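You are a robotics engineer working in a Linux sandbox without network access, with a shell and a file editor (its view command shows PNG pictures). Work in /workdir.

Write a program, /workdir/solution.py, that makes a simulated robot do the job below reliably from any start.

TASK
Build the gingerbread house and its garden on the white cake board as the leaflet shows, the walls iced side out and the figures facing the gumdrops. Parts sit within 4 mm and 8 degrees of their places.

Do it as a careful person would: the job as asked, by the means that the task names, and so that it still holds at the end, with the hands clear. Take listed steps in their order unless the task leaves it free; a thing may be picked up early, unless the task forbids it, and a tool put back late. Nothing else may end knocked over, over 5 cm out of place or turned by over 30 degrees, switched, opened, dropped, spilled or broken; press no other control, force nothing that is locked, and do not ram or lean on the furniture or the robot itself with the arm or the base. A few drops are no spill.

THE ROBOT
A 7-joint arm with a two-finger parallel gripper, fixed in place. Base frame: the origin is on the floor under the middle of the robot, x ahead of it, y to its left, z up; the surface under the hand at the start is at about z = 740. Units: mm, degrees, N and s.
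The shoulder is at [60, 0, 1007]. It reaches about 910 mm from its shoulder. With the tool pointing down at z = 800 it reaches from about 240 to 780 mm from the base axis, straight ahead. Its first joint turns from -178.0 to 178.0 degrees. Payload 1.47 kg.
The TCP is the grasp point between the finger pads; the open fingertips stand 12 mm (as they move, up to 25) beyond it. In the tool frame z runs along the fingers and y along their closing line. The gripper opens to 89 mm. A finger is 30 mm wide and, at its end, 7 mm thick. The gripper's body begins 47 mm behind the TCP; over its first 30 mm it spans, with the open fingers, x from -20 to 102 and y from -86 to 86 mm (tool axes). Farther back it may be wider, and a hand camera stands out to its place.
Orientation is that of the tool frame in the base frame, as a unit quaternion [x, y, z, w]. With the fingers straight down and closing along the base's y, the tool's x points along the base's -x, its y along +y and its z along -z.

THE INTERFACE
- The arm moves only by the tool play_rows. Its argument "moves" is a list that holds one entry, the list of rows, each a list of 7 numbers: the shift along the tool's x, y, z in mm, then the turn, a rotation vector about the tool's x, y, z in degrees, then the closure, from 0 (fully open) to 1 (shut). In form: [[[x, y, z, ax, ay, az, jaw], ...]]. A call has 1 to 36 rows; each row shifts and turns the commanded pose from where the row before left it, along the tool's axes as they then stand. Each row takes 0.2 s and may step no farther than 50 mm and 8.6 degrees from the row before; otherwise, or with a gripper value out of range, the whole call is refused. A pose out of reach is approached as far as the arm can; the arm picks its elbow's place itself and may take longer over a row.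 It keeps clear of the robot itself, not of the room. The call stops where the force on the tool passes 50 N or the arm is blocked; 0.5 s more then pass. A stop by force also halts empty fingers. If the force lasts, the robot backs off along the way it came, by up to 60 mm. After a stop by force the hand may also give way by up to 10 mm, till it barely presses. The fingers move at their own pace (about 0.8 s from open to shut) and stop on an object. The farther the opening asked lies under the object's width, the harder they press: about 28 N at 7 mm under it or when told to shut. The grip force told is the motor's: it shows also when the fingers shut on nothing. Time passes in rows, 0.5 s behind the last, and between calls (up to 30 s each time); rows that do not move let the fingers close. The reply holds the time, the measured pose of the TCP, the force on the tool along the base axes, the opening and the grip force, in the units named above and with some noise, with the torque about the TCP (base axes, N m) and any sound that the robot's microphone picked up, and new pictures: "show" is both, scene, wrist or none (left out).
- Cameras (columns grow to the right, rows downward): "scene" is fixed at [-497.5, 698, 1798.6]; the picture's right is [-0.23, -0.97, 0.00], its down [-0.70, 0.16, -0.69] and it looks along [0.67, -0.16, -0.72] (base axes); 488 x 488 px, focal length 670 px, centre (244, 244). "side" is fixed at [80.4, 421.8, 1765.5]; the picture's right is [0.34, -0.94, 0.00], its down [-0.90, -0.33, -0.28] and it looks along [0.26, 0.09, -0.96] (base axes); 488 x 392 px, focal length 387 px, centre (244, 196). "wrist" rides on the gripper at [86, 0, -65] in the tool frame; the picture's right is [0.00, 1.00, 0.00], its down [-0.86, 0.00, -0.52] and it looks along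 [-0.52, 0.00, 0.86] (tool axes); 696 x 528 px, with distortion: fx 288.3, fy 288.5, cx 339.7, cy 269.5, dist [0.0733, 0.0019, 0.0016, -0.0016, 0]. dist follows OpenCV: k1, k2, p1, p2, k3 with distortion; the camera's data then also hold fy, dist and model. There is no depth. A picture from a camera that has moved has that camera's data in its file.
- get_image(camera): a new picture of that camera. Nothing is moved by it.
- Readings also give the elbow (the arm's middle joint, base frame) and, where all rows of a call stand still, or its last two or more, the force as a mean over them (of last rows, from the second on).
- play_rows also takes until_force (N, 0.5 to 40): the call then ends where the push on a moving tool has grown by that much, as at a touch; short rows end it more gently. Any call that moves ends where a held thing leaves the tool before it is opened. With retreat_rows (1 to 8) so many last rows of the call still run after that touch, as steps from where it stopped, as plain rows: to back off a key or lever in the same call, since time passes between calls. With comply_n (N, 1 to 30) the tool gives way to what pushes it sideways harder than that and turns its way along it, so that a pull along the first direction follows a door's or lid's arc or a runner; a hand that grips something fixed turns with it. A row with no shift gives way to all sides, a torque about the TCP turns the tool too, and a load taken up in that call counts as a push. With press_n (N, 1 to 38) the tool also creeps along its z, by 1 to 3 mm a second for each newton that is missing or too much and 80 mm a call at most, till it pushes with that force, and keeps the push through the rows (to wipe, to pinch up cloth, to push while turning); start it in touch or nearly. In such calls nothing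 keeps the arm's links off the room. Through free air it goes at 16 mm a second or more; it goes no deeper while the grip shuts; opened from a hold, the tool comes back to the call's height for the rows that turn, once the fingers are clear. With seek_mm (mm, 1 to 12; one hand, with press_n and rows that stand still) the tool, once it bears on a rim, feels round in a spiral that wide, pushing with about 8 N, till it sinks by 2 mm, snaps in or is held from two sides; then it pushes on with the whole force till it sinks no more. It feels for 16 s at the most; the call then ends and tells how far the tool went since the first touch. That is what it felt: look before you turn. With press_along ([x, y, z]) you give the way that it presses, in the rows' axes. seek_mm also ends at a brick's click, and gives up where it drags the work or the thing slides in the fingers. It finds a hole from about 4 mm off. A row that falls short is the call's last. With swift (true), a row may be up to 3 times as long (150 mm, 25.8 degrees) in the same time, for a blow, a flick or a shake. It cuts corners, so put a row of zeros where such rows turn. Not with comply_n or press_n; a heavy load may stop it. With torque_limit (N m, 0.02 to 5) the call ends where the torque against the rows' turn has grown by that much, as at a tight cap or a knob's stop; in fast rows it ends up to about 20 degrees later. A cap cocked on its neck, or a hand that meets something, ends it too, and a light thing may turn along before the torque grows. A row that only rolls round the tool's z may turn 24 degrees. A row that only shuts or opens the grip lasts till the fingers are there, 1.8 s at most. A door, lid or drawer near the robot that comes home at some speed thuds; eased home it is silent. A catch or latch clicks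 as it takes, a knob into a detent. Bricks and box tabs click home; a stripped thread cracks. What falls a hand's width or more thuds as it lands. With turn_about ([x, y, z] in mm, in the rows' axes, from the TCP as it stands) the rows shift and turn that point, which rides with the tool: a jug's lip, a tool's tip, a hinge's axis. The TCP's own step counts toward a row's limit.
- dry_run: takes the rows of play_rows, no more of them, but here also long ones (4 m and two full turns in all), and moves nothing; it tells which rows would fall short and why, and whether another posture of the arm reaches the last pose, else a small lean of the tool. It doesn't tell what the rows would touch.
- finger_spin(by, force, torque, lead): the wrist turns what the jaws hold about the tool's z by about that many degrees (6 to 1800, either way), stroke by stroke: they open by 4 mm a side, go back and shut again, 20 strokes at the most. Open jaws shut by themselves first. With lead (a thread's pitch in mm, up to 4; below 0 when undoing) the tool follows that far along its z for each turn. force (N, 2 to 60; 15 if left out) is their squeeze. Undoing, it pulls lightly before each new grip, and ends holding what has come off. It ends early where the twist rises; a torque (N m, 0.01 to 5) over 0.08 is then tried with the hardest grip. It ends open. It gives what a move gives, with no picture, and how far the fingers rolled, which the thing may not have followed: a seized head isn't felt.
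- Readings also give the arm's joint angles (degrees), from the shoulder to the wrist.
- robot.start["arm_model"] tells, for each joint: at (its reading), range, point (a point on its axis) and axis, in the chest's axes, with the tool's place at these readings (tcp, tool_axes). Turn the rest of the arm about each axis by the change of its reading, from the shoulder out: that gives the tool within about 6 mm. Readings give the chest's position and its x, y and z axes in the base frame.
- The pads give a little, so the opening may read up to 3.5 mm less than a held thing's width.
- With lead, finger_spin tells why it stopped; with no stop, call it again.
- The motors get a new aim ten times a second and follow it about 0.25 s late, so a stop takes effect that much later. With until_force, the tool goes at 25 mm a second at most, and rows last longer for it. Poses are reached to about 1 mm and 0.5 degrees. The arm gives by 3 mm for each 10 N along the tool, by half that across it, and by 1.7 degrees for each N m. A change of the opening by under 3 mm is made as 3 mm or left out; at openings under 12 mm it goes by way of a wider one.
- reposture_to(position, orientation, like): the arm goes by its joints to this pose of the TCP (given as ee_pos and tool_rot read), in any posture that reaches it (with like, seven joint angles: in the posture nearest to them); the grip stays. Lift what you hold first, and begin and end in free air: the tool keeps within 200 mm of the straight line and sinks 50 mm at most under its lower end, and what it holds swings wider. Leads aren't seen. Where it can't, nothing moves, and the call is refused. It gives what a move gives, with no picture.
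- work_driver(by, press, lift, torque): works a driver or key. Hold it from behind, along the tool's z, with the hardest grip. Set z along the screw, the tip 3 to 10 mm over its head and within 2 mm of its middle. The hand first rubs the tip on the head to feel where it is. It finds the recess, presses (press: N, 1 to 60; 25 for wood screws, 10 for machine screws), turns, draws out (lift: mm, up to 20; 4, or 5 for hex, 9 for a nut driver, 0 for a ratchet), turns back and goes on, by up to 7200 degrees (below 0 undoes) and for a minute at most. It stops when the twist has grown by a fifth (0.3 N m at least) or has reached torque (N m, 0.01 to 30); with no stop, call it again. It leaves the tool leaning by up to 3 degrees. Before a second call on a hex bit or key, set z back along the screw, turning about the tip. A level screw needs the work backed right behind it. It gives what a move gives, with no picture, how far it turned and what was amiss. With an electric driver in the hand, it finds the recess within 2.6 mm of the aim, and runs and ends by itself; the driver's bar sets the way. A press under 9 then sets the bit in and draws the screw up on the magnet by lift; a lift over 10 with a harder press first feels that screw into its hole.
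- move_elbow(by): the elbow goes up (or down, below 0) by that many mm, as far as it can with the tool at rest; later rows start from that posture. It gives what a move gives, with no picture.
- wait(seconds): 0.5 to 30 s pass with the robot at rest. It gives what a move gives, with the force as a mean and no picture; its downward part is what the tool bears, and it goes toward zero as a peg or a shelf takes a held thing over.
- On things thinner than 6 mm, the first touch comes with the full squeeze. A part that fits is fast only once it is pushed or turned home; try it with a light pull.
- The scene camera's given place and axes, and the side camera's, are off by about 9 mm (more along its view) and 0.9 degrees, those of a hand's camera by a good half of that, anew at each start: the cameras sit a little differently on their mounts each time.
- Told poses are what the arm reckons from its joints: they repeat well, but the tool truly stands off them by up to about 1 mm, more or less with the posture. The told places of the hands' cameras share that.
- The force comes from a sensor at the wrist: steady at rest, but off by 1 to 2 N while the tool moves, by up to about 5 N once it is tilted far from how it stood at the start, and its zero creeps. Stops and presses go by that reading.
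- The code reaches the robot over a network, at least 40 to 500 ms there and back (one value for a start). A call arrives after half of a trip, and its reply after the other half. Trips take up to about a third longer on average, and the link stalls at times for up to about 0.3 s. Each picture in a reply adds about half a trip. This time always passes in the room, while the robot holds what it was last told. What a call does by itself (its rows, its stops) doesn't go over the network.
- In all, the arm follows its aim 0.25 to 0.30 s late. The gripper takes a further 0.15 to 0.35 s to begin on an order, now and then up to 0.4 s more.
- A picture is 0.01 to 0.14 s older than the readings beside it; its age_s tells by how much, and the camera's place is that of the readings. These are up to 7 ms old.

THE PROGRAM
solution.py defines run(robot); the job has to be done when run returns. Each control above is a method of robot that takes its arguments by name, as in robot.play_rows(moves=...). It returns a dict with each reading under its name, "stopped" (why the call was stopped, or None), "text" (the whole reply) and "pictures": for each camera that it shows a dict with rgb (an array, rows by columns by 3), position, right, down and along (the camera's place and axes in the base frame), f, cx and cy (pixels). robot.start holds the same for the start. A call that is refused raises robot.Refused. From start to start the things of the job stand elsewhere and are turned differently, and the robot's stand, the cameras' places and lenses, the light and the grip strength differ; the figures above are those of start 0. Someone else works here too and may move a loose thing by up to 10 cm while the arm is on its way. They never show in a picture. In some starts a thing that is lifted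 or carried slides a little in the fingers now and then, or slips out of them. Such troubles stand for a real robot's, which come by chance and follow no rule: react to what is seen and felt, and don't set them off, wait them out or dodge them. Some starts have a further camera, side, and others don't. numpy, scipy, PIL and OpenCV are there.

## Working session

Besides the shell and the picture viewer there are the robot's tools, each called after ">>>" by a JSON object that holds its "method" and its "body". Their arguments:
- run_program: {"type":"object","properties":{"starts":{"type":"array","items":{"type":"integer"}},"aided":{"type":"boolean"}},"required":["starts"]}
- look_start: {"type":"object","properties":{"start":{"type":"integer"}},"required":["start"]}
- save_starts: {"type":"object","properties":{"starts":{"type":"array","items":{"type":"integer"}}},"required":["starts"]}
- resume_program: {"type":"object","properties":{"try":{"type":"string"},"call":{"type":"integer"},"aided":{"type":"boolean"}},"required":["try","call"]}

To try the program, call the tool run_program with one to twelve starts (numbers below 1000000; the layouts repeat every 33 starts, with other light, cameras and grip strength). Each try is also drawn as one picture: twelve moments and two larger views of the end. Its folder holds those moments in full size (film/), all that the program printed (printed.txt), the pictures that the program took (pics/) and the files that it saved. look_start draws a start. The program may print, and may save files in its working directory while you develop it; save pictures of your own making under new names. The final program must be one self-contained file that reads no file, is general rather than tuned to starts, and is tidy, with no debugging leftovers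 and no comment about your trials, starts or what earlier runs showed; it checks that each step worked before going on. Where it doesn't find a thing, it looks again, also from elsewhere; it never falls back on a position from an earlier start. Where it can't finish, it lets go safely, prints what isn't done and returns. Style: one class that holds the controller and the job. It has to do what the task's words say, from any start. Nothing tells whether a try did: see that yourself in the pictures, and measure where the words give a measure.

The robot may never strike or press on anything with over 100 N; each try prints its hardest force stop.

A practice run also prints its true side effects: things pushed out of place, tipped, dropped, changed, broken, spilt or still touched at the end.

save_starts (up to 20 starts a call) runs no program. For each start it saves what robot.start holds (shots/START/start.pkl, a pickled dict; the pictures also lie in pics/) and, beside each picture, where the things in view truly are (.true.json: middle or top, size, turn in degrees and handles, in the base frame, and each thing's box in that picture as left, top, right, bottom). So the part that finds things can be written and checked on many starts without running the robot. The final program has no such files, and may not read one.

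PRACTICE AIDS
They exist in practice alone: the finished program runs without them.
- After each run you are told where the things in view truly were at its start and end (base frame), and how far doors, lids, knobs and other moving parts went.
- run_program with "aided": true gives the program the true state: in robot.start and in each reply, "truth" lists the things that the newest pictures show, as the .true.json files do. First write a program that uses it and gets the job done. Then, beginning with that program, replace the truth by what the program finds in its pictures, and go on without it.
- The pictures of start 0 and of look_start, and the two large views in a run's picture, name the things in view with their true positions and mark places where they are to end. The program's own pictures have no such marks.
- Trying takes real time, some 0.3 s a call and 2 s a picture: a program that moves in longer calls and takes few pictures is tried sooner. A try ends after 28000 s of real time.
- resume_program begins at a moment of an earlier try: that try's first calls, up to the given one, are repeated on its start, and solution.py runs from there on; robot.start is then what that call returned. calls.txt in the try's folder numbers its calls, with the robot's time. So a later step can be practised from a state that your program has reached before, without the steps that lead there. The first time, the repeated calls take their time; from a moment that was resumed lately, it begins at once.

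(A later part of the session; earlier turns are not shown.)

```bash
cd /workdir && ls && cat build.py ed.py && cat src/a_core.py
```

```text
base.py
build.py
dev.py
ed.py
fit.py
he6.npy
inspect2.py
inspect_starts.py
lg.sh
pics
rep.py
runs
shots
show.py
solution.py
src
src_020
src_021
start0
t1.py
t10.py
t11.py
t12.py
t13.py
t14.py
t15.py
t16.py
t17.py
t18.py
t19.py
t2.py
t20.py
t21.py
t22.py
t23.py
t24.py
t25.py
t26.py
t27.py
t28.py
t29.py
t3.py
t30.py
t31.py
t4.py
t5.py
t6.py
t7.py
t8.py
t9.py
v
import sys,re
job=sys.argv[1]; final=len(sys.argv)>2
s=''.join(open(f'src/{n}.py').read() for n in ('a_core','b_ctl',job)+(() if final else ('z_debug',)))
if final: s=''.join(l for l in s.splitlines(True) if not l.rstrip().endswith('#D'))
open('solution.py','w').write(s); compile(s,'s','exec'); print(len(s.splitlines()),'lines')
class F:
    def __init__(s,n): s.p=f'/workdir/src/{n}.py'; s.s=open(s.p).read()
    def __call__(s,a,b):
        assert s.s.count(a)==1,(s.s.count(a),a)
        s.s=s.s.replace(a,b); open(s.p,'w').write(s.s)
core,ctl,job=F('a_core'),F('b_ctl'),F('c_job')
"""Builds the gingerbread house and its garden on the cake board, as the leaflet shows.

Every thing on the table has a small solid model. The models are fitted to the edges in the hand
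camera's pictures, and they tell what is hidden from view and where the hand may go.
Poses are 4 x 4 matrices. Units: mm, degrees, N.
"""
import contextlib
import functools
import itertools
import math
from types import SimpleNamespace as Record

import cv2
import numpy as np
from numpy.linalg import inv, norm
from scipy.spatial import ConvexHull
from scipy.spatial.transform import Rotation

UP = np.array([0.0, 0.0, 1.0])
FLAT = (9, 9, 0, 0, 0, 5)      # the slack of a fit for a thing that lies flat


# ---------------------------------------------------------------- poses

def pose(x=0.0, y=0.0, z=0.0, rx=0.0, ry=0.0, rz=0.0):
    """The pose with this shift and this rotation vector."""
    T = np.eye(4)
    T[:3, :3] = cv2.Rodrigues(np.radians([rx, ry, rz], dtype=float))[0]
    T[:3, 3] = x, y, z
    return T


def spin(T):
    """The rotation vector of a pose."""
    return np.degrees(Rotation.from_matrix(T[:3, :3]).as_rotvec())


def at(point, T):
    """The pose T, brought to this point without turning it."""
    T = T.copy()
    T[:3, 3] = point
    return T


def about(point, T):
    """The turn T, made about this point."""
    return pose(*point) @ T @ pose(*np.negative(point))


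def carry(T, points):
    return np.asarray(points) @ T[:3, :3].T + T[:3, 3]


def unit(v):
    return v / np.sqrt((v * v).sum(axis=-1, keepdims=True) + 1e-18)


def cross(a, b):
    """The cross product of two single vectors; much quicker than numpy's."""
    return np.array([a[1] * b[2] - a[2] * b[1], a[2] * b[0] - a[0] * b[2], a[0] * b[1] - a[1] * b[0]])


def angle(a, b):
    return math.degrees(math.atan2(math.hypot(*cross(a, b)), np.dot(a, b)))


def swing(a, b):
    """The shortest turn that takes the direction a to the direction b."""
    return pose(0, 0, 0, *(unit(cross(a, b)) * angle(a, b)))


def bearing(v):
    return np.degrees(np.arctan2(v[1], v[0]))


def wrap(degrees):
    return (degrees + 180) % 360 - 180


def downward(side, pitch=0.0, roll=0.0):
    """Fingers down with the camera toward the bearing `side`; pitch raises the camera."""
    return pose(rz=side) @ pose(rx=180) @ pose(ry=pitch) @ pose(rx=roll)


def level(T):
    """The pose T, set upright."""
    return at(T[:3, 3], swing(T[:3, 2], UP) @ T)


# ---------------------------------------------------------------- shapes
# An edge sample is five vectors: point, tangent, outward direction, and the two faces' normals.

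def samples(starts, ends, outward, first, second, spacing):
    rows = []
    for a, b, *rest in zip(*(np.reshape(v, (-1, 3)) for v in (starts, ends, outward, first, second))):
        count = max(1, int(norm(b - a) / spacing))
        rows += [[a + (b - a) * (k + 0.5) / count, unit(b - a), *rest] for k in range(count)]
    return np.array(rows)


def loft(rings, spacing=2.0):
    """The edge samples of a solid given as a stack of counter-clockwise rings."""
    ahead = np.roll(rings, -1, axis=1)
    sides = unit(np.cross((ahead - rings)[:-1] + (ahead - rings)[1:], rings[1:] - rings[:-1]))
    cap = np.broadcast_to(unit(rings[-1].mean(0) - rings[0].mean(0)), rings[:1].shape)
    faces = np.concatenate([-cap, sides, cap])
    return np.concatenate([samples(a, b, unit(m + n), m, n, spacing) for a, b, m, n in (
        (rings, ahead, faces[:-1], faces[1:]), (rings[:-1], rings[1:], np.roll(sides, 1, axis=1), sides))])


def rim(outline, sign=1, spacing=4.0):
    """The edge samples of a top face's outline (of a hole in it with sign -1): they always show."""
    ahead = np.roll(outline, -1, axis=0)
    up = np.broadcast_to(UP, outline.shape)
    return samples(outline, ahead, sign * unit(np.cross(ahead - outline, UP)), up, -up, spacing)


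def rectangle(x, y, width, depth, z=0.0):
    return np.array([(x + i * width / 2, y + j * depth / 2, z) for i, j in ((-1, -1), (1, -1), (1, 1), (-1, 1))])


def circle(x, y, radius, z=0.0, count=28):
    a = np.arange(count) * 2 * np.pi / count
    return np.stack([x + radius * np.cos(a), y + radius * np.sin(a), np.full(count, z)], axis=1)


def block(width, depth, bottom, top, x=0.0, y=0.0):
    return np.array([rectangle(x, y, width, depth, z) for z in (bottom, top)])


def lathe(*profile):
    return np.array([circle(0, 0, radius, z) for radius, z in profile])


def cutout(*half):
    """A symmetric biscuit that stands in the x-z plane with its iced side toward -y."""
    outline = list(half) + [(-x, z) for x, z in reversed(half) if x > 0.01]
    return np.array([[(x, y, z) for x, z in outline] for y in (3.5, -3.5)], dtype=float)


def arc(x, z, radius, first, last):
    return [(x + radius * np.cos(a), z + radius * np.sin(a)) for a in np.radians(np.arange(first, last + 1, 15))]


def planes(points):
    """The faces of the convex hull, as rows (normal, offset)."""
    faces = ConvexHull(np.reshape(points, (-1, 3))).equations
    return faces[np.unique(faces.round(3) + 0.0, axis=0, return_index=True)[1]]


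def shape(kind, paint, solids, edges=None):
    corners = np.concatenate([s.reshape(-1, 3) for s in solids])
    middle = (corners.min(0) + corners.max(0)) / 2
    return Record(kind=kind, paint=paint, solids=solids, corners=corners, middle=middle,
                  radius=norm(corners - middle, axis=1).max(),
                  hulls=[planes(s[:, ::2] if s.shape[1] == 28 else s) for s in solids],
                  edges=np.concatenate([loft(s) for s in solids]) if edges is None else edges)


def base(paint, width, depth, holes=(), extras=()):
    """A 16 mm plate with its origin in the middle of its top face."""
    edges = np.concatenate([rim(rectangle(0, 0, width, depth)), *holes])
    return shape("base", paint, [block(width, depth, -16, 0), *extras], edges)


def biscuit(*half):
    return shape("biscuit", "ginger", [cutout(*half)])


def mirrored(*places):
    return [(sign * x, y) for x, y in places for sign in (-1, 1)]


BOARD = base("white", 260, 220, [
    rim(rectangle(0, 40, 111, 108), -1, 3), rim(rectangle(0, 40, 95, 92), 1, 3),
    *(rim(rectangle(x, y, 27, 8), -1, 2.5) for x, y in mirrored((103, 25), (92, -50))),
    *(rim(circle(x, y, 6.45, count=16), -1) for x, y in mirrored((36, -52), (110, 88))),
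    *(rim(circle(x, -90, 10.2, count=16), -1) for x in range(-100, 101, 50))])
RACK = base("wood", 250, 270)
TRAY = base("wood", 250, 270, extras=[block(10, 24, 0, 12, x, -71) for x in (-80, 0)])
LEAFLET_FACE = np.array([(-210, 0, 0), (210, 0, 0), (210, 158, 253), (-210, 158, 253)], dtype=float)
LEAFLET = shape("leaflet", "wood", [np.array([LEAFLET_FACE, LEAFLET_FACE * (1, 0, 0) + (0, 160, 0)])],
                rim(LEAFLET_FACE, spacing=6.0))
GABLE = biscuit((55, 0), (55, 49.5), (69.1, 58.5), (75.1, 64.7), (70.1, 69.1), (63.9, 62), (0, 116.3))
WALL = biscuit((45, 0), (45, 66))
TREE = biscuit((13, 0), (13, 19), (23, 19), (23, 20.5), (11.8, 38.6), (17.9, 38.6), (17.9, 40), (7.7, 56.4), (11.8, 56.4),
               (11.8, 58), (0.7, 78.8))
MAN = biscuit((13, 0), (13, 13), (17.7, 14.2), (17.7, 21), (9.6, 35.3), (21.2, 35.3), (22.7, 36.8), (22.7, 43.8), (7.7, 47.8),
              *arc(0, 56.7, 10.8, -45, 90))
SNOWMAN = biscuit((13, 0), (13, 13.6), *arc(0, 28.9, 19.9, -30, 60), *arc(0, 55.9, 13, -45, 90))
SLAB = shape("slab", "ginger", [block(128, 82, 0, 6), lathe((11, 6), (11, 20), (6, 23))], loft(block(128, 82, 0, 6)))
POST = shape("post", "candy", [lathe((5.2, 0), (6, 1), (6, 59), (5.2, 60))])
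RIDGE = shape("ridge", "candy", [lathe((5.2, -60), (6, -59), (6, 59), (5.2, 60))[..., [2, 0, 1]]])
GUMDROP = shape("gumdrop", None, [lathe((8.5, -9.5), (9.5, -8), (9.2, 1.5), (7.8, 7), (5.5, 10.5))])
SCALLOPS = np.array([(x, y - 10 * abs(np.sin(np.pi * x / 20)), 6.7) for x in range(-60, 61, 2) for y in (-22, -5, 12, 29)])

# Colours as (log red/green, log blue/green), with the board taken as white.
PAINTS = {"ginger": (0.56, -0.8), "red": (1.05, -0.06), "yellow": (0.17, -1.2), "green": (-0.7, -0.63),
          "orange": (0.6, -0.92), "purple": (0.45, 0.7)}

# The leaflet's steps: each part's name and shape, the stand and seat that hold it, and its place on the board.
PEAK = pose(0, 40, 106.3)
STEPS = [
    ("door gable", GABLE, "rack", pose(-42, 35, -10), pose(0, -10, -10)),
    ("back gable", GABLE, "rack", pose(-42, 105, -10), pose(0, 90, -10, rz=180)),
    ("left wall", WALL, "rack", pose(64, -35, -10), pose(-51.5, 40, -10, rz=-90)),
    ("right wall", WALL, "rack", pose(-64, -35, -10), pose(51.5, 40, -10, rz=90)),
    ("right roof slab", SLAB, None, None, PEAK @ pose(rz=90) @ pose(rx=40) @ pose(y=-42.8)),
    ("left roof slab", SLAB, None, None, PEAK @ pose(rz=-90) @ pose(rx=40) @ pose(y=-42.8)),
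    ("ridge stick", RIDGE, "tray", pose(-40, -71, 12), PEAK @ pose(z=6.5, rz=90)),
    ("back left post", POST, "tray", pose(95, -39, -11), pose(-110, 88, -10)),
    ("back right post", POST, "tray", pose(95, 9, -11), pose(110, 88, -10)),
    ("front left post", POST, "tray", pose(95, 57, -11), pose(-36, -52, -10)),
    ("front right post", POST, "tray", pose(95, 105, -11), pose(36, -52, -10)),
    ("left tree", TREE, "rack", pose(92, 35, -10), pose(-103, 25, -10)),
    ("right tree", TREE, "rack", pose(92, 105, -10), pose(103, 25, -10)),
    ("man", MAN, "rack", pose(50, -100, -10), pose(-92, -50, -10)),
    ("snowman", SNOWMAN, "rack", pose(-50, -100, -10), pose(92, -50, -10)),
    *((f"{colour} gumdrop", GUMDROP, None, None, pose(50 * k - 100, -90, 6.5))
      for k, colour in enumerate(("red", "yellow", "green", "orange", "purple")))]

# For each kind of part: its width, the opening that holds it softly, the least grip force that will do,
# the opening on the way to it, the slack of its fit, and the least score of a fit that shows it is there.
# Openings under 6 mm bring the full squeeze, which snaps gingerbread.
HANDLING = {
    "biscuit": Record(width=7, squeeze=6.02, firm=2.2, opening=20, slack=(4, 4, 2, 3, 0.4, 2), sure=0.38),
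    "slab": Record(width=22, squeeze=19.2, firm=4.0, opening=34, slack=(6, 6, 4, 4, 4, 6), sure=0.5),
    "ridge": Record(width=12, squeeze=9.7, firm=4.0, opening=22, slack=(6, 6, 2, 0, 2, 5), sure=0.3),
    "post": Record(width=12, squeeze=9.7, firm=4.0, opening=23, slack=(4, 4, 2, 2, 2, 0), sure=0.16),
    "gumdrop": Record(width=18.5, squeeze=16.2, firm=3.0, opening=27, slack=(4, 4, 4, 25, 25, 0), sure=0.38)}

# The hand's pitch and its shift off a gumdrop: a pitched finger takes it with its lower corner.
GUMDROP_HOLDS = [*((0, shift) for shift in (0, -4, 4, -7, 7, -10, 10)), (-30, -10), (-30, -6), (-15, -10), (-15, -5),
                 (15, 5), (15, 10), (30, 6), (30, 10), (45, 8), (45, 11), (60, 10)]


# ---------------------------------------------------------------- the hand

OPEN = 88.8
LENS = np.array([86.0, 0.0, -65.0])


def fingertip(gap):
    """How far the fingertips stand beyond the tool point at this opening."""
    return 12 - 42.04 + np.sqrt(55.0 ** 2 - (35.465 - (OPEN - gap) / 2) ** 2)


def skin(corners, spacing):
    """Points all over the convex hull of these corners."""
    points = []
    for a, b, c in corners[ConvexHull(corners).simplices]:
        n = int(max(norm(a - b), norm(b - c), norm(c - a)) / spacing) + 1
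        i, j = np.triu_indices(n + 1)
        points.append(a + np.outer(i, b - a) / n + np.outer(j - i, c - a) / n)
    points = np.concatenate(points)
    keep = np.unique(np.round(points / spacing * 1.3), axis=0, return_index=True)[1]
    return np.concatenate([corners, points[keep]])


@functools.lru_cache(maxsize=None)
def gripper(gap):
    """The hand at this opening, in the tool frame: the fingers' hulls, and points (x, y, z, slack) on all of it."""
    pad, tip = gap / 2, fingertip(gap)
    finger = [(pad, tip), (pad + 7, tip), (pad + 35, tip - 57), (pad + 30, tip - 70), (pad, tip - 50)]
    links = [(pad + 4, tip - 42), (pad + 36, tip - 58), (pad + 34, tip - 70), (48, -92), (12, -76)]
    near = [np.array([(x, sign * y, z) for y, z in outline for x in (-half, half)])
            for outline, half in ((finger, 16), (links, 20)) for sign in (-1, 1)]
    far = [np.concatenate([rectangle(0, 0, 44, 60, -52), *block(76, 104, -160, -95)]),
           block(30, 36, -128, -86, x=-48), block(32, 44, -108, -68, x=94),
           np.concatenate([rectangle(35, 0, 4, 30, -115), rectangle(35, 0, 4, 30, -135), *block(4, 30, -108, -90, x=85)]),
           lathe((48, -300), (48, -160))]
    points = [np.insert(skin(s.reshape(-1, 3), spacing), 3, slack, axis=1)
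              for solids, spacing, slack in ((near[:2], 4, 0), (near[2:], 7, 2), (far[:4], 10, 4), (far[4:], 25, 10))
              for s in solids]
    return Record(hulls=[planes(s) for s in near + far[:1]], points=np.concatenate(points))


# ---------------------------------------------------------------- pictures

def project(view, points):
    """Pixels of these points; those behind the camera land far outside the picture."""
    c = (points - view.pose[:3, 3]) @ view.pose[:3, :3]
    depth = np.maximum(c[..., 2], 1e-3)
    x, y = np.clip(c[..., 0] / depth, -4, 4), np.clip(c[..., 1] / depth, -4, 4)
    k1, k2, p1, p2, k3 = view.dist
    r = x * x + y * y
    gain = 1 + r * (k1 + r * (k2 + r * k3))
    u = x * gain + 2 * p1 * x * y + p2 * (r + 2 * x * x)
    v = y * gain + p1 * (r + 2 * y * y) + 2 * p2 * x * y
    return np.stack([u * view.lens[0, 0] + view.lens[0, 2], v * view.lens[1, 1] + view.lens[1, 2]], axis=-1)


def rays(view, pixels):
    flat = cv2.undistortPoints(np.reshape(pixels, (-1, 1, 2)).astype(float), view.lens, view.dist)[:, 0]
    return unit(np.insert(flat, 2, 1, axis=1) @ view.pose[:3, :3].T)


def read(view, pixels):
    """The colours at a 2-d array of pixels."""
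    return cv2.remap(view.rgb, pixels.astype(np.float32), None, cv2.INTER_CUBIC, borderMode=cv2.BORDER_REPLICATE)


def framed(view, pixels, border=6):
    height, width = view.rgb.shape[:2]
    return np.all((pixels > border) & (pixels < (width - border, height - border)), axis=-1)


def chroma(rgb):
    logs = np.log(np.maximum(rgb, 0) + 6)
    return logs[..., ::2] - logs[..., 1:2]


def likeness(rgb, paint):
    """A measure that is higher on a thing of this paint than on what is around it."""
    if paint in ("white", "wood"):
        return np.log(np.maximum(rgb[..., 2 if paint == "white" else 0], 0) + 6)
    if paint == "candy":
        return np.minimum(chroma(rgb) @ (0.5, 1.5), 0.25)
    a, b = unit(np.array(PAINTS[paint]))
    return np.minimum(chroma(rgb) @ (a, b), norm(PAINTS[paint])) - 1.5 * abs(chroma(rgb) @ (-b, a))


def crosses(starts, ends, faces):
    """Whether each line from a start to its end runs through the convex solid."""
    a = starts @ faces[:, :3].T + faces[:, 3]
    b = ends @ faces[:, :3].T + faces[:, 3]
    share = a / np.where(a == b, 1e-9, a - b)
    enters = np.where(a > 0, np.where(b < 0, share, 2), 0).max(axis=-1)
    leaves = np.where(b > 0, np.where(a < 0, share, -1), 1).min(axis=-1)
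    return enters < leaves


def outline(edges, T, view):
    """The edge samples that make up the outline of a thing at the pose T in this view."""
    sight = carry(inv(T), view.pose[:3, 3]) - edges[:, 0]
    return edges[np.sum(sight * edges[:, 3], axis=1) * np.sum(sight * edges[:, 4], axis=1) < 0]


def stencil(view, solids, T):
    """The pixels that these solids cover at the pose T."""
    mask = np.zeros(view.rgb.shape[:2], np.uint8)
    for rings in solids:
        rings = np.round(8 * project(view, carry(T, rings))).astype(np.int32)
        ahead = np.roll(rings, -1, axis=1)
        for face in [rings[0], rings[-1], *np.stack([rings[:-1], ahead[:-1], ahead[1:], rings[1:]], axis=2).reshape(-1, 4, 2)]:
            cv2.fillPoly(mask, [face], 1, shift=3)
    return mask


def trace(view, edges, T):
    """The pixel of each edge sample, and the outward normal of its edge in the picture."""
    pixels, ahead, away = (project(view, carry(T, edges[:, 0] + 0.2 * edges[:, k] * bool(k))) for k in range(3))
    normal = unit(ahead - pixels)[:, ::-1] * (1, -1)
    return pixels, normal * np.where(np.sum(normal * (away - pixels), axis=1) < 0, -1, 1)[:, None]


def find_edges(view, pixels, normal, paint, reach):
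    """Looks up to `reach` pixels along each normal for the edge of a thing: gives its offset and its contrast."""
    along = normal[:, ::-1] * (1, -1)
    steps = np.arange(-reach - 2.5, reach + 2.6, 0.5)
    line = pixels[:, None] + steps[:, None] * normal[:, None]
    colours = np.mean([read(view, line + side * along[:, None]) for side in (-1, 0, 1)], axis=0)
    tone = likeness(colours, paint)
    drop = (tone[:, :-10] + tone[:, 2:-8] - tone[:, 8:-2] - tone[:, 10:]) / 2
    slope = norm(colours[:, 5:-3] - colours[:, 3:-5], axis=2)
    left, top, right = slope[:, :-2], slope[:, 1:-1], slope[:, 2:]
    merit = np.clip(drop, 0, 0.6) * np.sqrt(top) * ((top >= left) & (top > right))
    index = np.arange(len(pixels)), np.argmax(merit * np.exp(-0.5 * (steps[5:-5] / reach) ** 2), axis=1)
    fraction = 0.25 * (left - right)[index] / np.minimum((left + right - 2 * top)[index], -1e-6)
    return steps[5:-5][index[1]] + fraction, drop[index] * (merit[index] > 0)


def misfit(found, view, T):
    """How many pixels each edge sample of a thing at the pose T lies off the edge that was found for it."""
    return np.sum((project(view, carry(T, found.points)) - found.pixels) * found.normal, axis=1)


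def adjust(errors, x, slack, scale):
    """Robust least squares for x, whose entries are held near zero by the standard deviations `slack`."""
    x = x.copy()
    free = np.flatnonzero(slack)
    r = errors(x)
    J = np.stack([(errors(x + 0.02 * np.eye(len(x))[i]) - r) / 0.02 for i in free], axis=1)
    prior, step = 1 / np.square(slack)[free], np.zeros(len(free))
    for width in (2 * scale, scale, scale, scale):
        weights = 0.5 / (1 + ((r + J @ step) / width) ** 2) / max(1.0, width)
        step = -np.linalg.solve((J.T * weights) @ J + np.diag(prior), (J.T * weights) @ r + prior * x[free])
    x[free] += step
    return x


def cheapest(options, surcharge, usual=0.0):
    """The best of the (cost, option) pairs once each has had its surcharge added; (inf, None) if none will do.

    The search ends where an option would need less than the usual surcharge to win."""
    best, least = None, np.inf
    for cost, option in sorted(options, key=lambda pair: pair[0]):
        if cost + usual >= least:
            break
        total = cost + surcharge(option)
        if total < least:
            best, least = option, total
    return least, best


def leg(start, end, twist, step=40.0, turn=7.5):
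    """The poses from start to end; the hand rolls by `twist` on the way."""
    lean, other = (spin(swing(-UP, T[:3, 2])) for T in (start, end))
    first = side_of(start)
    count = int(max(norm((end - start)[:3, 3]) / step, np.hypot(twist, norm(other - lean)) / turn)) + 1
    return [pose(*(start + t * (end - start))[:3, 3], *(lean + t * (other - lean))) @ downward(first + t * twist)
            for t in np.arange(1, count + 1) / count]


def side_of(T):
    """The bearing of the hand's camera, with the hand's lean taken out."""
    return bearing((swing(T[:3, 2], -UP) @ T)[:3, 0])


def blobs(view, paint, mask=0):
    """The patches of this paint in a picture: middle pixel, area and how round each is."""
    tone = likeness(cv2.GaussianBlur(view.rgb, (0, 0), 0.8), paint)
    patch = ((tone > 0.62 * norm(PAINTS[paint])) & (mask == 0)).astype(np.uint8)
    found = []
    for contour in cv2.findContours(cv2.morphologyEx(patch, cv2.MORPH_OPEN, np.ones((3, 3))),
                                    cv2.RETR_EXTERNAL, cv2.CHAIN_APPROX_NONE)[0]:
        m = cv2.moments(cv2.convexHull(contour))
        if m["m00"] > 20:
            found.append((np.array([m["m10"], m["m01"]]) / m["m00"], m["m00"],
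                          cv2.contourArea(contour) / (np.pi * cv2.minEnclosingCircle(contour)[1] ** 2)))
    return found


def shows_knob(view, T):
    """Whether the picture is red where a slab at the pose T has its knob."""
    colours = read(view, project(view, carry(T, circle(0, 0, 5, 22)))[None])
    return np.median(likeness(colours, "red")) > 0.25 * norm(PAINTS["red"])


def triangulate(views, paint, near):
    """Where the patch of this paint is that the views show near a point; that point settles what they leave open."""
    weight, total = 0.01 * np.eye(3), 0.01 * near
    for view in views:
        eye = view.pose[:3, 3]
        sights = [rays(view, pixel)[0] for pixel, area, _ in blobs(view, paint) if 150 < area < 9000]
        off, across = min(((norm(cross(sight, near - eye)), np.eye(3) - np.outer(sight, sight)) for sight in sights),
                          key=lambda pair: pair[0], default=(np.inf, None))
        if off < 29:
            weight, total = weight + across, total + across @ eye
    return np.linalg.solve(weight, total)
```

```bash
cd /workdir && cat src/b_ctl.py
```

```text
class Builder:
    """The controller and the job."""

    def __init__(self, robot):
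        self.robot = robot
        self.shoulder = np.add(robot.start["chest position"], robot.start["arm_model"]["point"][1])
        self.table = 740.0
        self.floor = self.table + 275      # the hand stays above this; it is lowered once the table is mapped
        self.lens_error = np.eye(4)        # the hand camera's true pose within its told pose
        self.gains = {}                    # each camera's white balance
        self.things = []
        self.held = self.hold = None       # the thing in the fingers, and its pose in the tool frame
        self.gap = OPEN                    # the opening asked for
        self.tray_pulls = 0
        self.trouble = "none"
        self.note(robot.start)
        self.aim = self.tool               # the commanded pose
        self.board = self.add("board", BOARD)
        self.rack = self.add("rack", RACK)
        self.tray = self.add("tray", TRAY)
        self.leaflet = self.add("leaflet", LEAFLET)
        self.parts = [self.add(*step) for step in STEPS]

    # ------------------------------------------------------------ the model of the table

    def add(self, name, form, stand=None, seat=None, goal=None):
        thing = Record(name=name, shape=form, kind=form.kind, paint=form.paint or name.split()[0], pose=None,
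                       on=stand and getattr(self, stand), seat=seat, goal=goal, done=False, misses=0)
        self.things.append(thing)
        return thing

    def put(self, thing, T):
        """Sets the pose of a thing (None: unknown); what stands on it goes along."""
        for other in self.things:
            if other.on is thing and T is not None and (thing.pose is None or other.pose is not None):
                self.put(other, T @ (other.seat if thing.pose is None else inv(thing.pose) @ other.pose))
        thing.pose = T
        if T is not None:
            corners = carry(T, thing.shape.corners)
            thing.low, thing.high = corners.min(0), corners.max(0)
            thing.hulls = [faces @ inv(T) for faces in thing.shape.hulls]

    def known(self, *but):
        return [t for t in self.things if t.pose is not None and not any(t is other for other in but)]

    @staticmethod
    def middle(thing):
        return carry(thing.pose, thing.shape.middle)

    def hidden(self, points, eye, thing=None, view=None):
        """Which points are out of sight from the eye, or seen against something of the thing's own paint."""
        out = np.zeros(len(points), bool)
        beyond = points + 150 * unit(points - eye)
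        for other in self.known(thing):
            alike = thing is not None and other.paint == thing.paint != "wood"
            margin = -1.0 if other.kind == "base" else 1.5
            for faces in other.hulls:
                out |= crosses(beyond if alike else points, eye, faces - (0, 0, 0, margin))
        if view is not None:
            back = inv(view.tool)
            for faces in gripper(round(view.gap)).hulls:
                out |= crosses(points, eye, faces @ back - (0, 0, 0, 1.5))
        return out

    def clearance(self, T, gap, but=(), load=None):
        """The least distance (up to 25 mm) from the hand and its load to the things on the table."""
        points = gripper(round(gap)).points
        if load is not None:
            points = np.concatenate([points, np.insert(load, 3, 0, axis=1)])
        arm = self.posture(T)
        slack = np.append(points[:, 3], [60] * 5)
        points = np.concatenate([carry(T, points[:, :3]), np.linspace(arm.wrist, arm.elbow, 5)])
        least = min(25.0, np.min(points[:, 2] - slack) - self.floor)
        low, high = (points - slack[:, None]).T.copy(), (points + slack[:, None]).T.copy()
        for thing in self.known(self.held, *but):
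            near = np.all((low < thing.high[:, None] + least) & (high > thing.low[:, None] - least), axis=0)
            if near.any():
                for faces in thing.hulls:
                    least = min(least, np.min((points[near] @ faces[:, :3].T + faces[:, 3]).max(1) - slack[near]))
        return least

    # ------------------------------------------------------------ the arm

    def posture(self, T):
        """The arm's shape for this tool pose, with the elbow up."""
        z = T[:3, 2]
        hub = T[:3, 3] - 247 * z - self.shoulder
        level_axis = unit(cross(UP, hub))
        forearm = unit(hub) + 0.3 * cross(level_axis, unit(hub))
        for _ in range(3):
            offset = unit(forearm - (forearm @ z) * z)
            wrist = hub - 76 * offset
            span = norm(wrist)
            along = wrist / span
            below = unit(along * along[2] - UP)
            dip = np.arccos(min(1.0, (span ** 2 + 351.2 ** 2 - 297.7 ** 2) / (2 * 351.2 * span)))
            forearm = np.cos(dip + 0.2225) * along + np.sin(dip + 0.2225) * below
        return Record(span=span, bend=angle(forearm, z), roll=angle(cross(forearm, z), level_axis),
                      twist=angle(offset, T[:3, 0]), wrist=self.shoulder + wrist,
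                      elbow=self.shoulder + wrist - 351.2 * (np.cos(dip) * along + np.sin(dip) * below))

    def strain(self, T):
        """The cost of a tool pose: zero where it is easy for the arm, infinite where the arm can't take it."""
        arm = self.posture(T)
        excess = ((arm.span - 600) / 42, (230 - arm.span) / 70, (35 - arm.bend) / 23, (arm.bend - 125) / 30,
                  (arm.roll - 55) / 45, (arm.twist - 120) / 42, (abs(self.twist(T)) - 125) / 40)
        return np.inf if max(excess) > 1 else 2 * sum(max(0, e) ** 2 for e in excess)

    def twist(self, T):
        """How far the hand is rolled from the middle of the last joint's range."""
        twist = wrap(side_of(T) - bearing(T[:3, 3] - 247 * T[:3, 2] - self.shoulder))
        if T is self.aim:
            return wrap(twist + self.reply["joint angles"][6]) - self.reply["joint angles"][6]
        return twist

    def path(self, waypoints, step=40.0, turn=7.5):
        poses, start = [], self.aim
        for end in waypoints:
            roll = self.twist(end) - self.twist(start)
            poses += leg(start, end, roll + wrap(side_of(end) - side_of(start) - roll), step, turn)
            start = end
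        return poses

    def note(self, reply):
        self.reply = reply
        self.shots += "wrist" in (reply.get("pictures") or {})  #D
        self.tool = pose(*reply["ee_pos"], *Rotation.from_quat(reply["tool_rot"]).as_rotvec(degrees=True))
        if self.held is not None:
            self.put(self.held, self.tool @ self.hold)

    def play(self, poses, show="none", **options):
        """Runs through the poses. Gives False where a wanted touch ended the move early.

        The robot rounds each row, so the rows are rounded here and each makes up for the one before."""
        for first in range(0, len(poses), 36):
            rows, aims = [], [self.aim]
            for T in poses[first:first + 36]:
                step = inv(aims[-1]) @ T
                rows.append([*step[:3, 3].round(1).tolist(), *spin(step).round(2).tolist(), float(1 - self.gap / OPEN)])
                aims.append(aims[-1] @ pose(*rows[-1][:6]))
            self.note(self.robot.play_rows(moves=[rows], show=show if first + 36 >= len(poses) else "none", **options))
            self.calls += 1  #D
            self.aim, stopped = aims[-1], self.reply["stopped"]
            self.watch()  #D
            if self.held is not None and self.reply["grip_force"] < 0.5:
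                self.log("LOST", stopped, self.extra(), self.reply["finger_gap"], self.reply["grip_force"])  #D
                self.aim, self.held = self.tool, None
                raise RuntimeError("it slipped out of the fingers")
            if stopped or "out of reach" in self.reply["text"]:
                self.aim = self.tool
                if "until_force" not in options or not stopped: self.log("STOP", stopped, self.extra())  #D
                if stopped and "until_force" in options:
                    return False
                raise RuntimeError(f"a move was cut short: {stopped or 'out of reach'}")
            if self.extra(): self.log("TEXT", self.extra())  #D
        error = inv(self.aim) @ self.tool
        if norm(error[:3, 3]) > 2.5: self.log("OFF", error[:3, 3], spin(error), self.reply["joint angles"])  #D
        if not any(rows[-1][:6]):
            self.aim = self.aim @ pose(*(0.25 * error[:3, 3]), *(0.25 * spin(error)))
        return True

    def move(self, *waypoints, step=40.0, rest=1, **options):
        poses = self.path(waypoints, step)
        return self.play(poses + poses[-1:] * rest, **options)

    def within_reach(self, T):
        """The pose, drawn toward the robot as far as the arm needs."""
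        for _ in range(30):
            if self.posture(T).span < 630:
                break
            T = pose(*(10 * unit((self.shoulder - T[:3, 3]) * (1, 1, 0)))) @ T
        return T

    def route(self, goal, **options):
        """Goes to the goal by the lowest way that stays clear of everything."""
        load = None if self.held is None else carry(self.hold, self.held.shape.edges[::3, 0])
        wanted = min(20.0, *(self.clearance(T, self.gap, load=load) - 0.5 for T in (self.aim, goal)))
        top = max(self.aim[2, 3], goal[2, 3])
        best, widest = None, -np.inf
        for rise in (None, 0, 30, 60, 100, 150, 200, 250):
            way = [goal] if rise is None else [self.within_reach(at((*T[:2, 3], top + rise), T))
                                               for T in (self.aim, goal)] + [goal]
            room = 0.0
            for T in self.path(way, 15.0):
                ends = min(norm((T - end)[:3, 3]) for end in (self.aim, goal))
                clearance = self.clearance(T, self.gap, load=load)
                blocked = clearance < min(wanted, 2.0) - 0.5 or self.posture(T).span > 644
                room = -np.inf if blocked else min(room, clearance - min(20.0, wanted + ends / 6))
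                if room <= widest:
                    break
            if room > widest:
                best, widest = way, room
            if room == 0:
                break
        if widest < 0: self.log("tight way", widest, wanted)  #D
        if best is None:
            raise RuntimeError("there is no clear way")
        self.move(*best, **options)

    def overhead(self):
        """A pose high above the hand's present place."""
        return self.within_reach(at((*self.aim[:2, 3], max(self.aim[2, 3], self.floor + 45, self.table + 300)), self.aim))

    def travel(self, goal, **options):
        """Takes the route to the goal. Rows wind the shoulder round by and by, so it is first unwound where needed."""
        joints, far = self.reply["joint angles"], norm((goal - self.aim)[:3, 3]) > 120
        if abs(joints[0]) > 160 or abs(joints[2]) > (80 if not far else 65 if joints[1] > -10 else 35):
            above = self.overhead()
            if abs(joints[0]) < 170:
                self.route(above)
            self.log("unwind", self.reply["joint angles"])  #D
            joints = self.reply["joint angles"]
            like = [bearing(self.posture(above).wrist - self.shoulder), 0, 0, joints[3], 0, 70, -self.twist(above)]
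            self.note(self.robot.reposture_to(position=above[:3, 3].tolist(), like=[float(joint) for joint in like],
                                              orientation=Rotation.from_matrix(above[:3, :3]).as_quat().tolist()))
            self.log("unwound", self.reply["joint angles"], self.extra())  #D
            self.aim = self.tool
        self.route(goal, **options)

    def set_gap(self, gap):
        self.gap = gap
        self.play([self.aim])

    # ------------------------------------------------------------ seeing

    def view(self, camera, picture):
        told = np.eye(4)
        u, _, v = np.linalg.svd(np.transpose([picture["right"], picture["down"], picture["along"]]))
        told[:3, :3], told[:3, 3] = u @ v, picture["position"]
        lens = np.array([[picture["f"], 0, picture["cx"]], [0, picture.get("fy", picture["f"]), picture["cy"]], [0, 0, 1]])
        return Record(camera=camera, told=told, pose=told @ self.lens_error if camera == "wrist" else told,
                      number=self.shots - 1 if camera == "wrist" else 0,  #D
                      lens=lens, dist=np.array(picture.get("dist", np.zeros(5)), float), tool=self.tool,
                      gap=self.reply["finger_gap"],
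                      rgb=(picture["rgb"] * self.gains.get(camera, 1.0)).astype(np.float32))

    def view_from(self, T):
        self.travel(T, rest=2, show="wrist")
        return self.latest()

    def latest(self):
        return self.view("wrist", self.reply["pictures"]["wrist"])

    def look(self, point, distance, toward=UP, like=None, earlier=(), thing=None):
        """A picture of the point from about this distance and direction, and from elsewhere than the earlier views."""
        like = self.aim if like is None else like
        spots = [(u, v) for u in (0, -0.35, 0.35, -0.7, 0.7) for v in (-0.15, -0.45)]
        sights = unit(np.array([(-0.52 - 0.855 * v, u, 0.855 - 0.52 * v) for u, v in spots]))
        size = np.degrees(np.arctan2(thing.shape.radius, distance)) if thing else 0
        spill = [max(0, size + np.degrees(np.arctan(max(abs(u) * 0.8, -v))) - 40) / 4 for u, v in spots]
        options = []
        for R in [like] + [downward(side, *lean) for side in range(0, 360, 30)
                           for lean in ((0, 0), (20, 0), (35, 0), (-15, 0), (10, 25), (10, -25))]:
            turning = norm(spin(inv(like) @ R)) / 70
            for (u, v), outside, sight in zip(spots, spill, sights @ R[:3, :3].T):
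                cost = turning + 2 * u * u + abs(v) + outside + angle(-sight, toward) / 12
                cost += sum(max(0, 35 - angle(sight, point - view.pose[:3, 3])) / 8 for view in earlier)
                options += [(cost + 2.5 * (far - 1), at(point - sight * distance * far - R[:3, :3] @ LENS, R))
                            for far in (1, 1.3, 1.7, 2.3)]

        def surcharge(T):
            strain = self.strain(T)
            if strain == np.inf or self.clearance(T, self.gap) < 16:
                return np.inf
            blocked = self.hidden(np.array([point + UP]), carry(T, LENS), thing)[0]
            return 2 * strain + max(0, self.posture(T).roll - 25) / 20 + 4 * blocked

        _, best = cheapest(options, surcharge)
        if best is None:
            raise RuntimeError("there is no place to look from")
        return self.view_from(best)

    def match(self, thing, T, view, reach):
        """The thing's visible edge samples, and where the picture shows them."""
        edges = outline(thing.shape.edges, T, view)
        pixels, normal = trace(view, edges, T)
        seen = framed(view, pixels) & ~self.hidden(carry(T, edges[:, 0]), view.pose[:3, 3], thing, view)
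        if thing.kind == "biscuit":
            columns, rows = np.round(pixels + 2.5 * normal)[seen].astype(int).T
            seen[seen] = stencil(view, thing.shape.solids, T)[rows, columns] == 0
        if thing.kind == "base":
            # A plate's rim is passed over where the foot of its side lies close enough to be taken for it.
            side = np.sum((project(view, carry(T, edges[:, 0] - 16 * UP)) - pixels) * normal, axis=1)
            seen &= (side < 0.4) | (side > reach + 2)
        if not seen.any():
            return None
        points, pixels, normal = edges[seen, 0], pixels[seen], normal[seen]
        offset, contrast = find_edges(view, pixels, normal, thing.paint, reach)
        good = contrast > 0.08
        return Record(view=view, points=points[good], normal=normal[good], count=len(points),
                      pixels=(pixels + normal * offset[:, None])[good], hits=np.sum(good / (1 + offset ** 4)))

    def fit(self, thing, views, slack, start=None, reach=6, axes=None):
        """Fits a thing to the views, within the slack along and about the given axes (else its own).

        Gives its pose and the share of its visible outline that lies on edges in the pictures."""
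        start = thing.pose if start is None else start
        axes = start if axes is None else axes
        within, x, score = inv(axes) @ start, np.zeros(6), 0.0
        for reach in (reach, reach // 2 + 1, min(reach, 3), 2, 2):
            found = [m for view in views if (m := self.match(thing, axes @ pose(*x) @ within, view, reach))]
            if sum(len(m.points) for m in found) < 10:
                return start, 0.0
            score = sum(m.hits for m in found) / (sum(m.count for m in found) + 5)
            x = adjust(lambda x: np.concatenate([misfit(m, m.view, axes @ pose(*x) @ within) for m in found]),
                       x, np.array(slack, float), reach / 5)
        self.draw(thing, axes @ pose(*x) @ within, found, x, score)  #D
        return axes @ pose(*x) @ within, score

    def sweep(self, thing, views, around, radius, turns, step):
        """Tries every shift within the radius and each of these turns about the vertical; gives the best poses."""
        inner = int(radius / step)
        outer = inner + int(norm(thing.shape.corners, axis=1).max() / step) + 2
        ground = around[:2, 3] + step * np.moveaxis(np.mgrid[-outer:outer + 1, -outer:outer + 1], 0, 2)

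        @functools.lru_cache(maxsize=None)
        def slopes(number, height):
            pixels = project(views[number], np.insert(ground, 2, height, axis=2))
            tone = cv2.GaussianBlur(likeness(read(views[number], pixels), thing.paint).astype(np.float32), (0, 0), 0.8)
            slope = np.array(np.gradient(tone))
            return slope / (norm(slope, axis=0) + 0.05) * framed(views[number], pixels, 2)

        results = []
        for turn in turns:
            T = at(around[:3, 3], pose(rz=turn) @ around)
            total, count = np.zeros((2 * inner + 1, 2 * inner + 1), np.float32), 0
            for number, view in enumerate(views):
                edges = outline(thing.shape.edges, T, view)
                edges = edges[::len(edges) // 130 + 1]
                points = carry(T, edges[:, 0])
                normals = np.cross(points - view.pose[:3, 3], edges[:, 1] @ T[:3, :3].T)
                normals = unit(normals[:, :2] * np.sum(normals * (edges[:, 2] @ T[:3, :3].T), axis=1)[:, None])
                cells = np.round((points[:, :2] - around[:2, 3]) / step).astype(int) + outer
                for (i, j), height, (a, b) in zip(cells, points[:, 2], normals.astype(np.float32)):
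                    slope = slopes(number, 2 * round(height / 2))[:, i - inner:i + inner + 1, j - inner:j + inner + 1]
                    total -= a * slope[0] + b * slope[1]
                count += len(edges)
            best = np.unravel_index(np.argmax(total), total.shape)
            results.append((total.max() / count, pose(*(np.subtract(best, inner) * step)) @ T))
        return [T for _, T in sorted(results, key=lambda result: -result[0])]

    def search(self, thing, views, around, radius, turns, step, slack=FLAT):
        """Sweeps for a thing and fits the likeliest poses. Gives the best pose and its score."""
        return max((self.fit(thing, views, slack, T) for T in self.sweep(thing, views, around, radius, turns, step)[:3]),
                   key=lambda result: result[1])

    # ------------------------------------------------------------ the survey

    def find_board(self):
        """Finds the board in the fixed cameras' pictures, else by panning the hand camera over the table."""
        ahead = pose(*(self.shoulder[:2] + (380, 0)), self.table + 16)
        guesses = [self.search(self.board, [self.view(camera, picture)], ahead, 620, range(0, 360, 3), 5)
                   for camera, picture in self.robot.start["pictures"].items()]
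        self.log("guesses", [(T[:2, 3], round(bearing(T[:3, 0])), round(s, 2)) for T, s in guesses])  #D
        places = [T[:3, 3] for T, _ in sorted(guesses, key=lambda guess: -guess[1])]
        places += [carry(pose(rz=turn), ahead[:3, 3]) for turn in (0, 45, -45, 90, -90)]
        twist = self.twist(self.aim)
        above = (*self.aim[:2, 3], max(self.aim[2, 3], self.floor + 45))
        self.move(self.within_reach(at(above, pose(rz=np.clip(twist, -90, 90) - twist) @ self.aim)))
        for place in places:
            view = self.look(place, 380, like=downward(bearing(place - self.shoulder), 15))
            T, score = self.search(self.board, [view], pose(*place), 250, range(0, 360, 3), 4, (9, 9, 9, 1, 1, 5))
            self.log("board", T[:3, 3], bearing(T[:3, 0]), score)  #D
            if score > 0.55:
                self.put(self.board, T)
                return view
        raise RuntimeError("the board was not found")

    def find_stands(self, views):
        """Finds the leaflet behind the board, the rack to its left and the tray to its right."""
        for thing, place, seen in ((self.leaflet, (175, 170, -16), (175, 190, 0)),
                                   (self.tray, (290, -20, 0), (290, -20, 0)), (self.rack, (-290, -20, 0), (-290, -20, 0))):
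            around, own = level(self.board.pose) @ pose(*place), []
            for attempt in range(4):
                own.append(self.look(carry(self.board.pose, seen), 380, earlier=own))
                T, score = self.search(thing, views + own, around, 150, np.arange(-25, 26, 2), 4, (9, 9, 4, 0, 0, 5))
                self.log(thing.name, (inv(self.board.pose) @ T)[:3, 3], bearing((inv(self.board.pose) @ T)[:3, 0]), score)  #D
                if score > 0.4:
                    break
            else:
                raise RuntimeError(f"the {thing.name} was not found")
            self.put(thing, T)
            views = views + own
        return views

    def calibrate(self, far_views):
        """Finds how the hand camera truly sits, from these views of the board and from close ones all round."""
        centre = self.board.pose[:3, 3]
        out = bearing(centre - self.shoulder)
        views = list(far_views)
        for side, pitch, distance in ((115, 0, 215), (60, 30, 190), (10, -10, 240), (-50, 25, 190), (-115, 0, 215),
                                      (-90, 30, 200)):
            like = downward(out + side, pitch)
            views.append(self.look(centre, distance, toward=like[:3, :3] @ (0.39, 0, -0.92), like=like))
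        start, x = level(self.board.pose), np.zeros(12)

        def seen(view, x):
            return Record(**{**vars(view), "pose": view.told @ pose(*x[6:])})

        for reach in (12, 8, 5, 3, 2, 2):
            found = [m for view in views if (m := self.match(self.board, start @ pose(*x[:6]), seen(view, x), reach))]
            x = adjust(lambda x: np.concatenate([misfit(m, seen(m.view, x), start @ pose(*x[:6])) for m in found]),
                       x, np.array((9, 9, 9, 0, 0, 3, 6, 6, 6, 1, 1, 1.0)), reach / 5)
        self.log("calibration", x, [round(m.hits / m.count, 2) for m in found])  #D
        if sum(m.hits for m in found) < 0.6 * sum(m.count for m in found):
            raise RuntimeError("the board is not where it was")
        self.lens_error = pose(*x[6:])
        self.put(self.board, start @ pose(*x[:6]))
        self.floor = self.table = self.board.pose[2, 3] - 16
        top = carry(self.board.pose, np.insert(np.mgrid[-120:121:8, -100:101:8].reshape(2, -1).T, 2, 0, axis=1))
        white = np.median(np.concatenate([read(view, project(seen(view, x), top)[None])[0] for view in views[-6:]]), axis=0)
        self.gains["wrist"] = white[1] / white
        self.log("white", white, self.board.pose[:3, 3], bearing(self.board.pose[:3, 0]))  #D
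        far_views = [seen(view, x) for view in far_views]
        for thing, height in ((self.leaflet, 0), (self.rack, 16), (self.tray, 16)):
            start = at((*thing.pose[:2, 3], self.table + height), level(thing.pose))
            self.put(thing, self.fit(thing, far_views, (9, 9, 1, 0, 0, 3), start, 8)[0])
```

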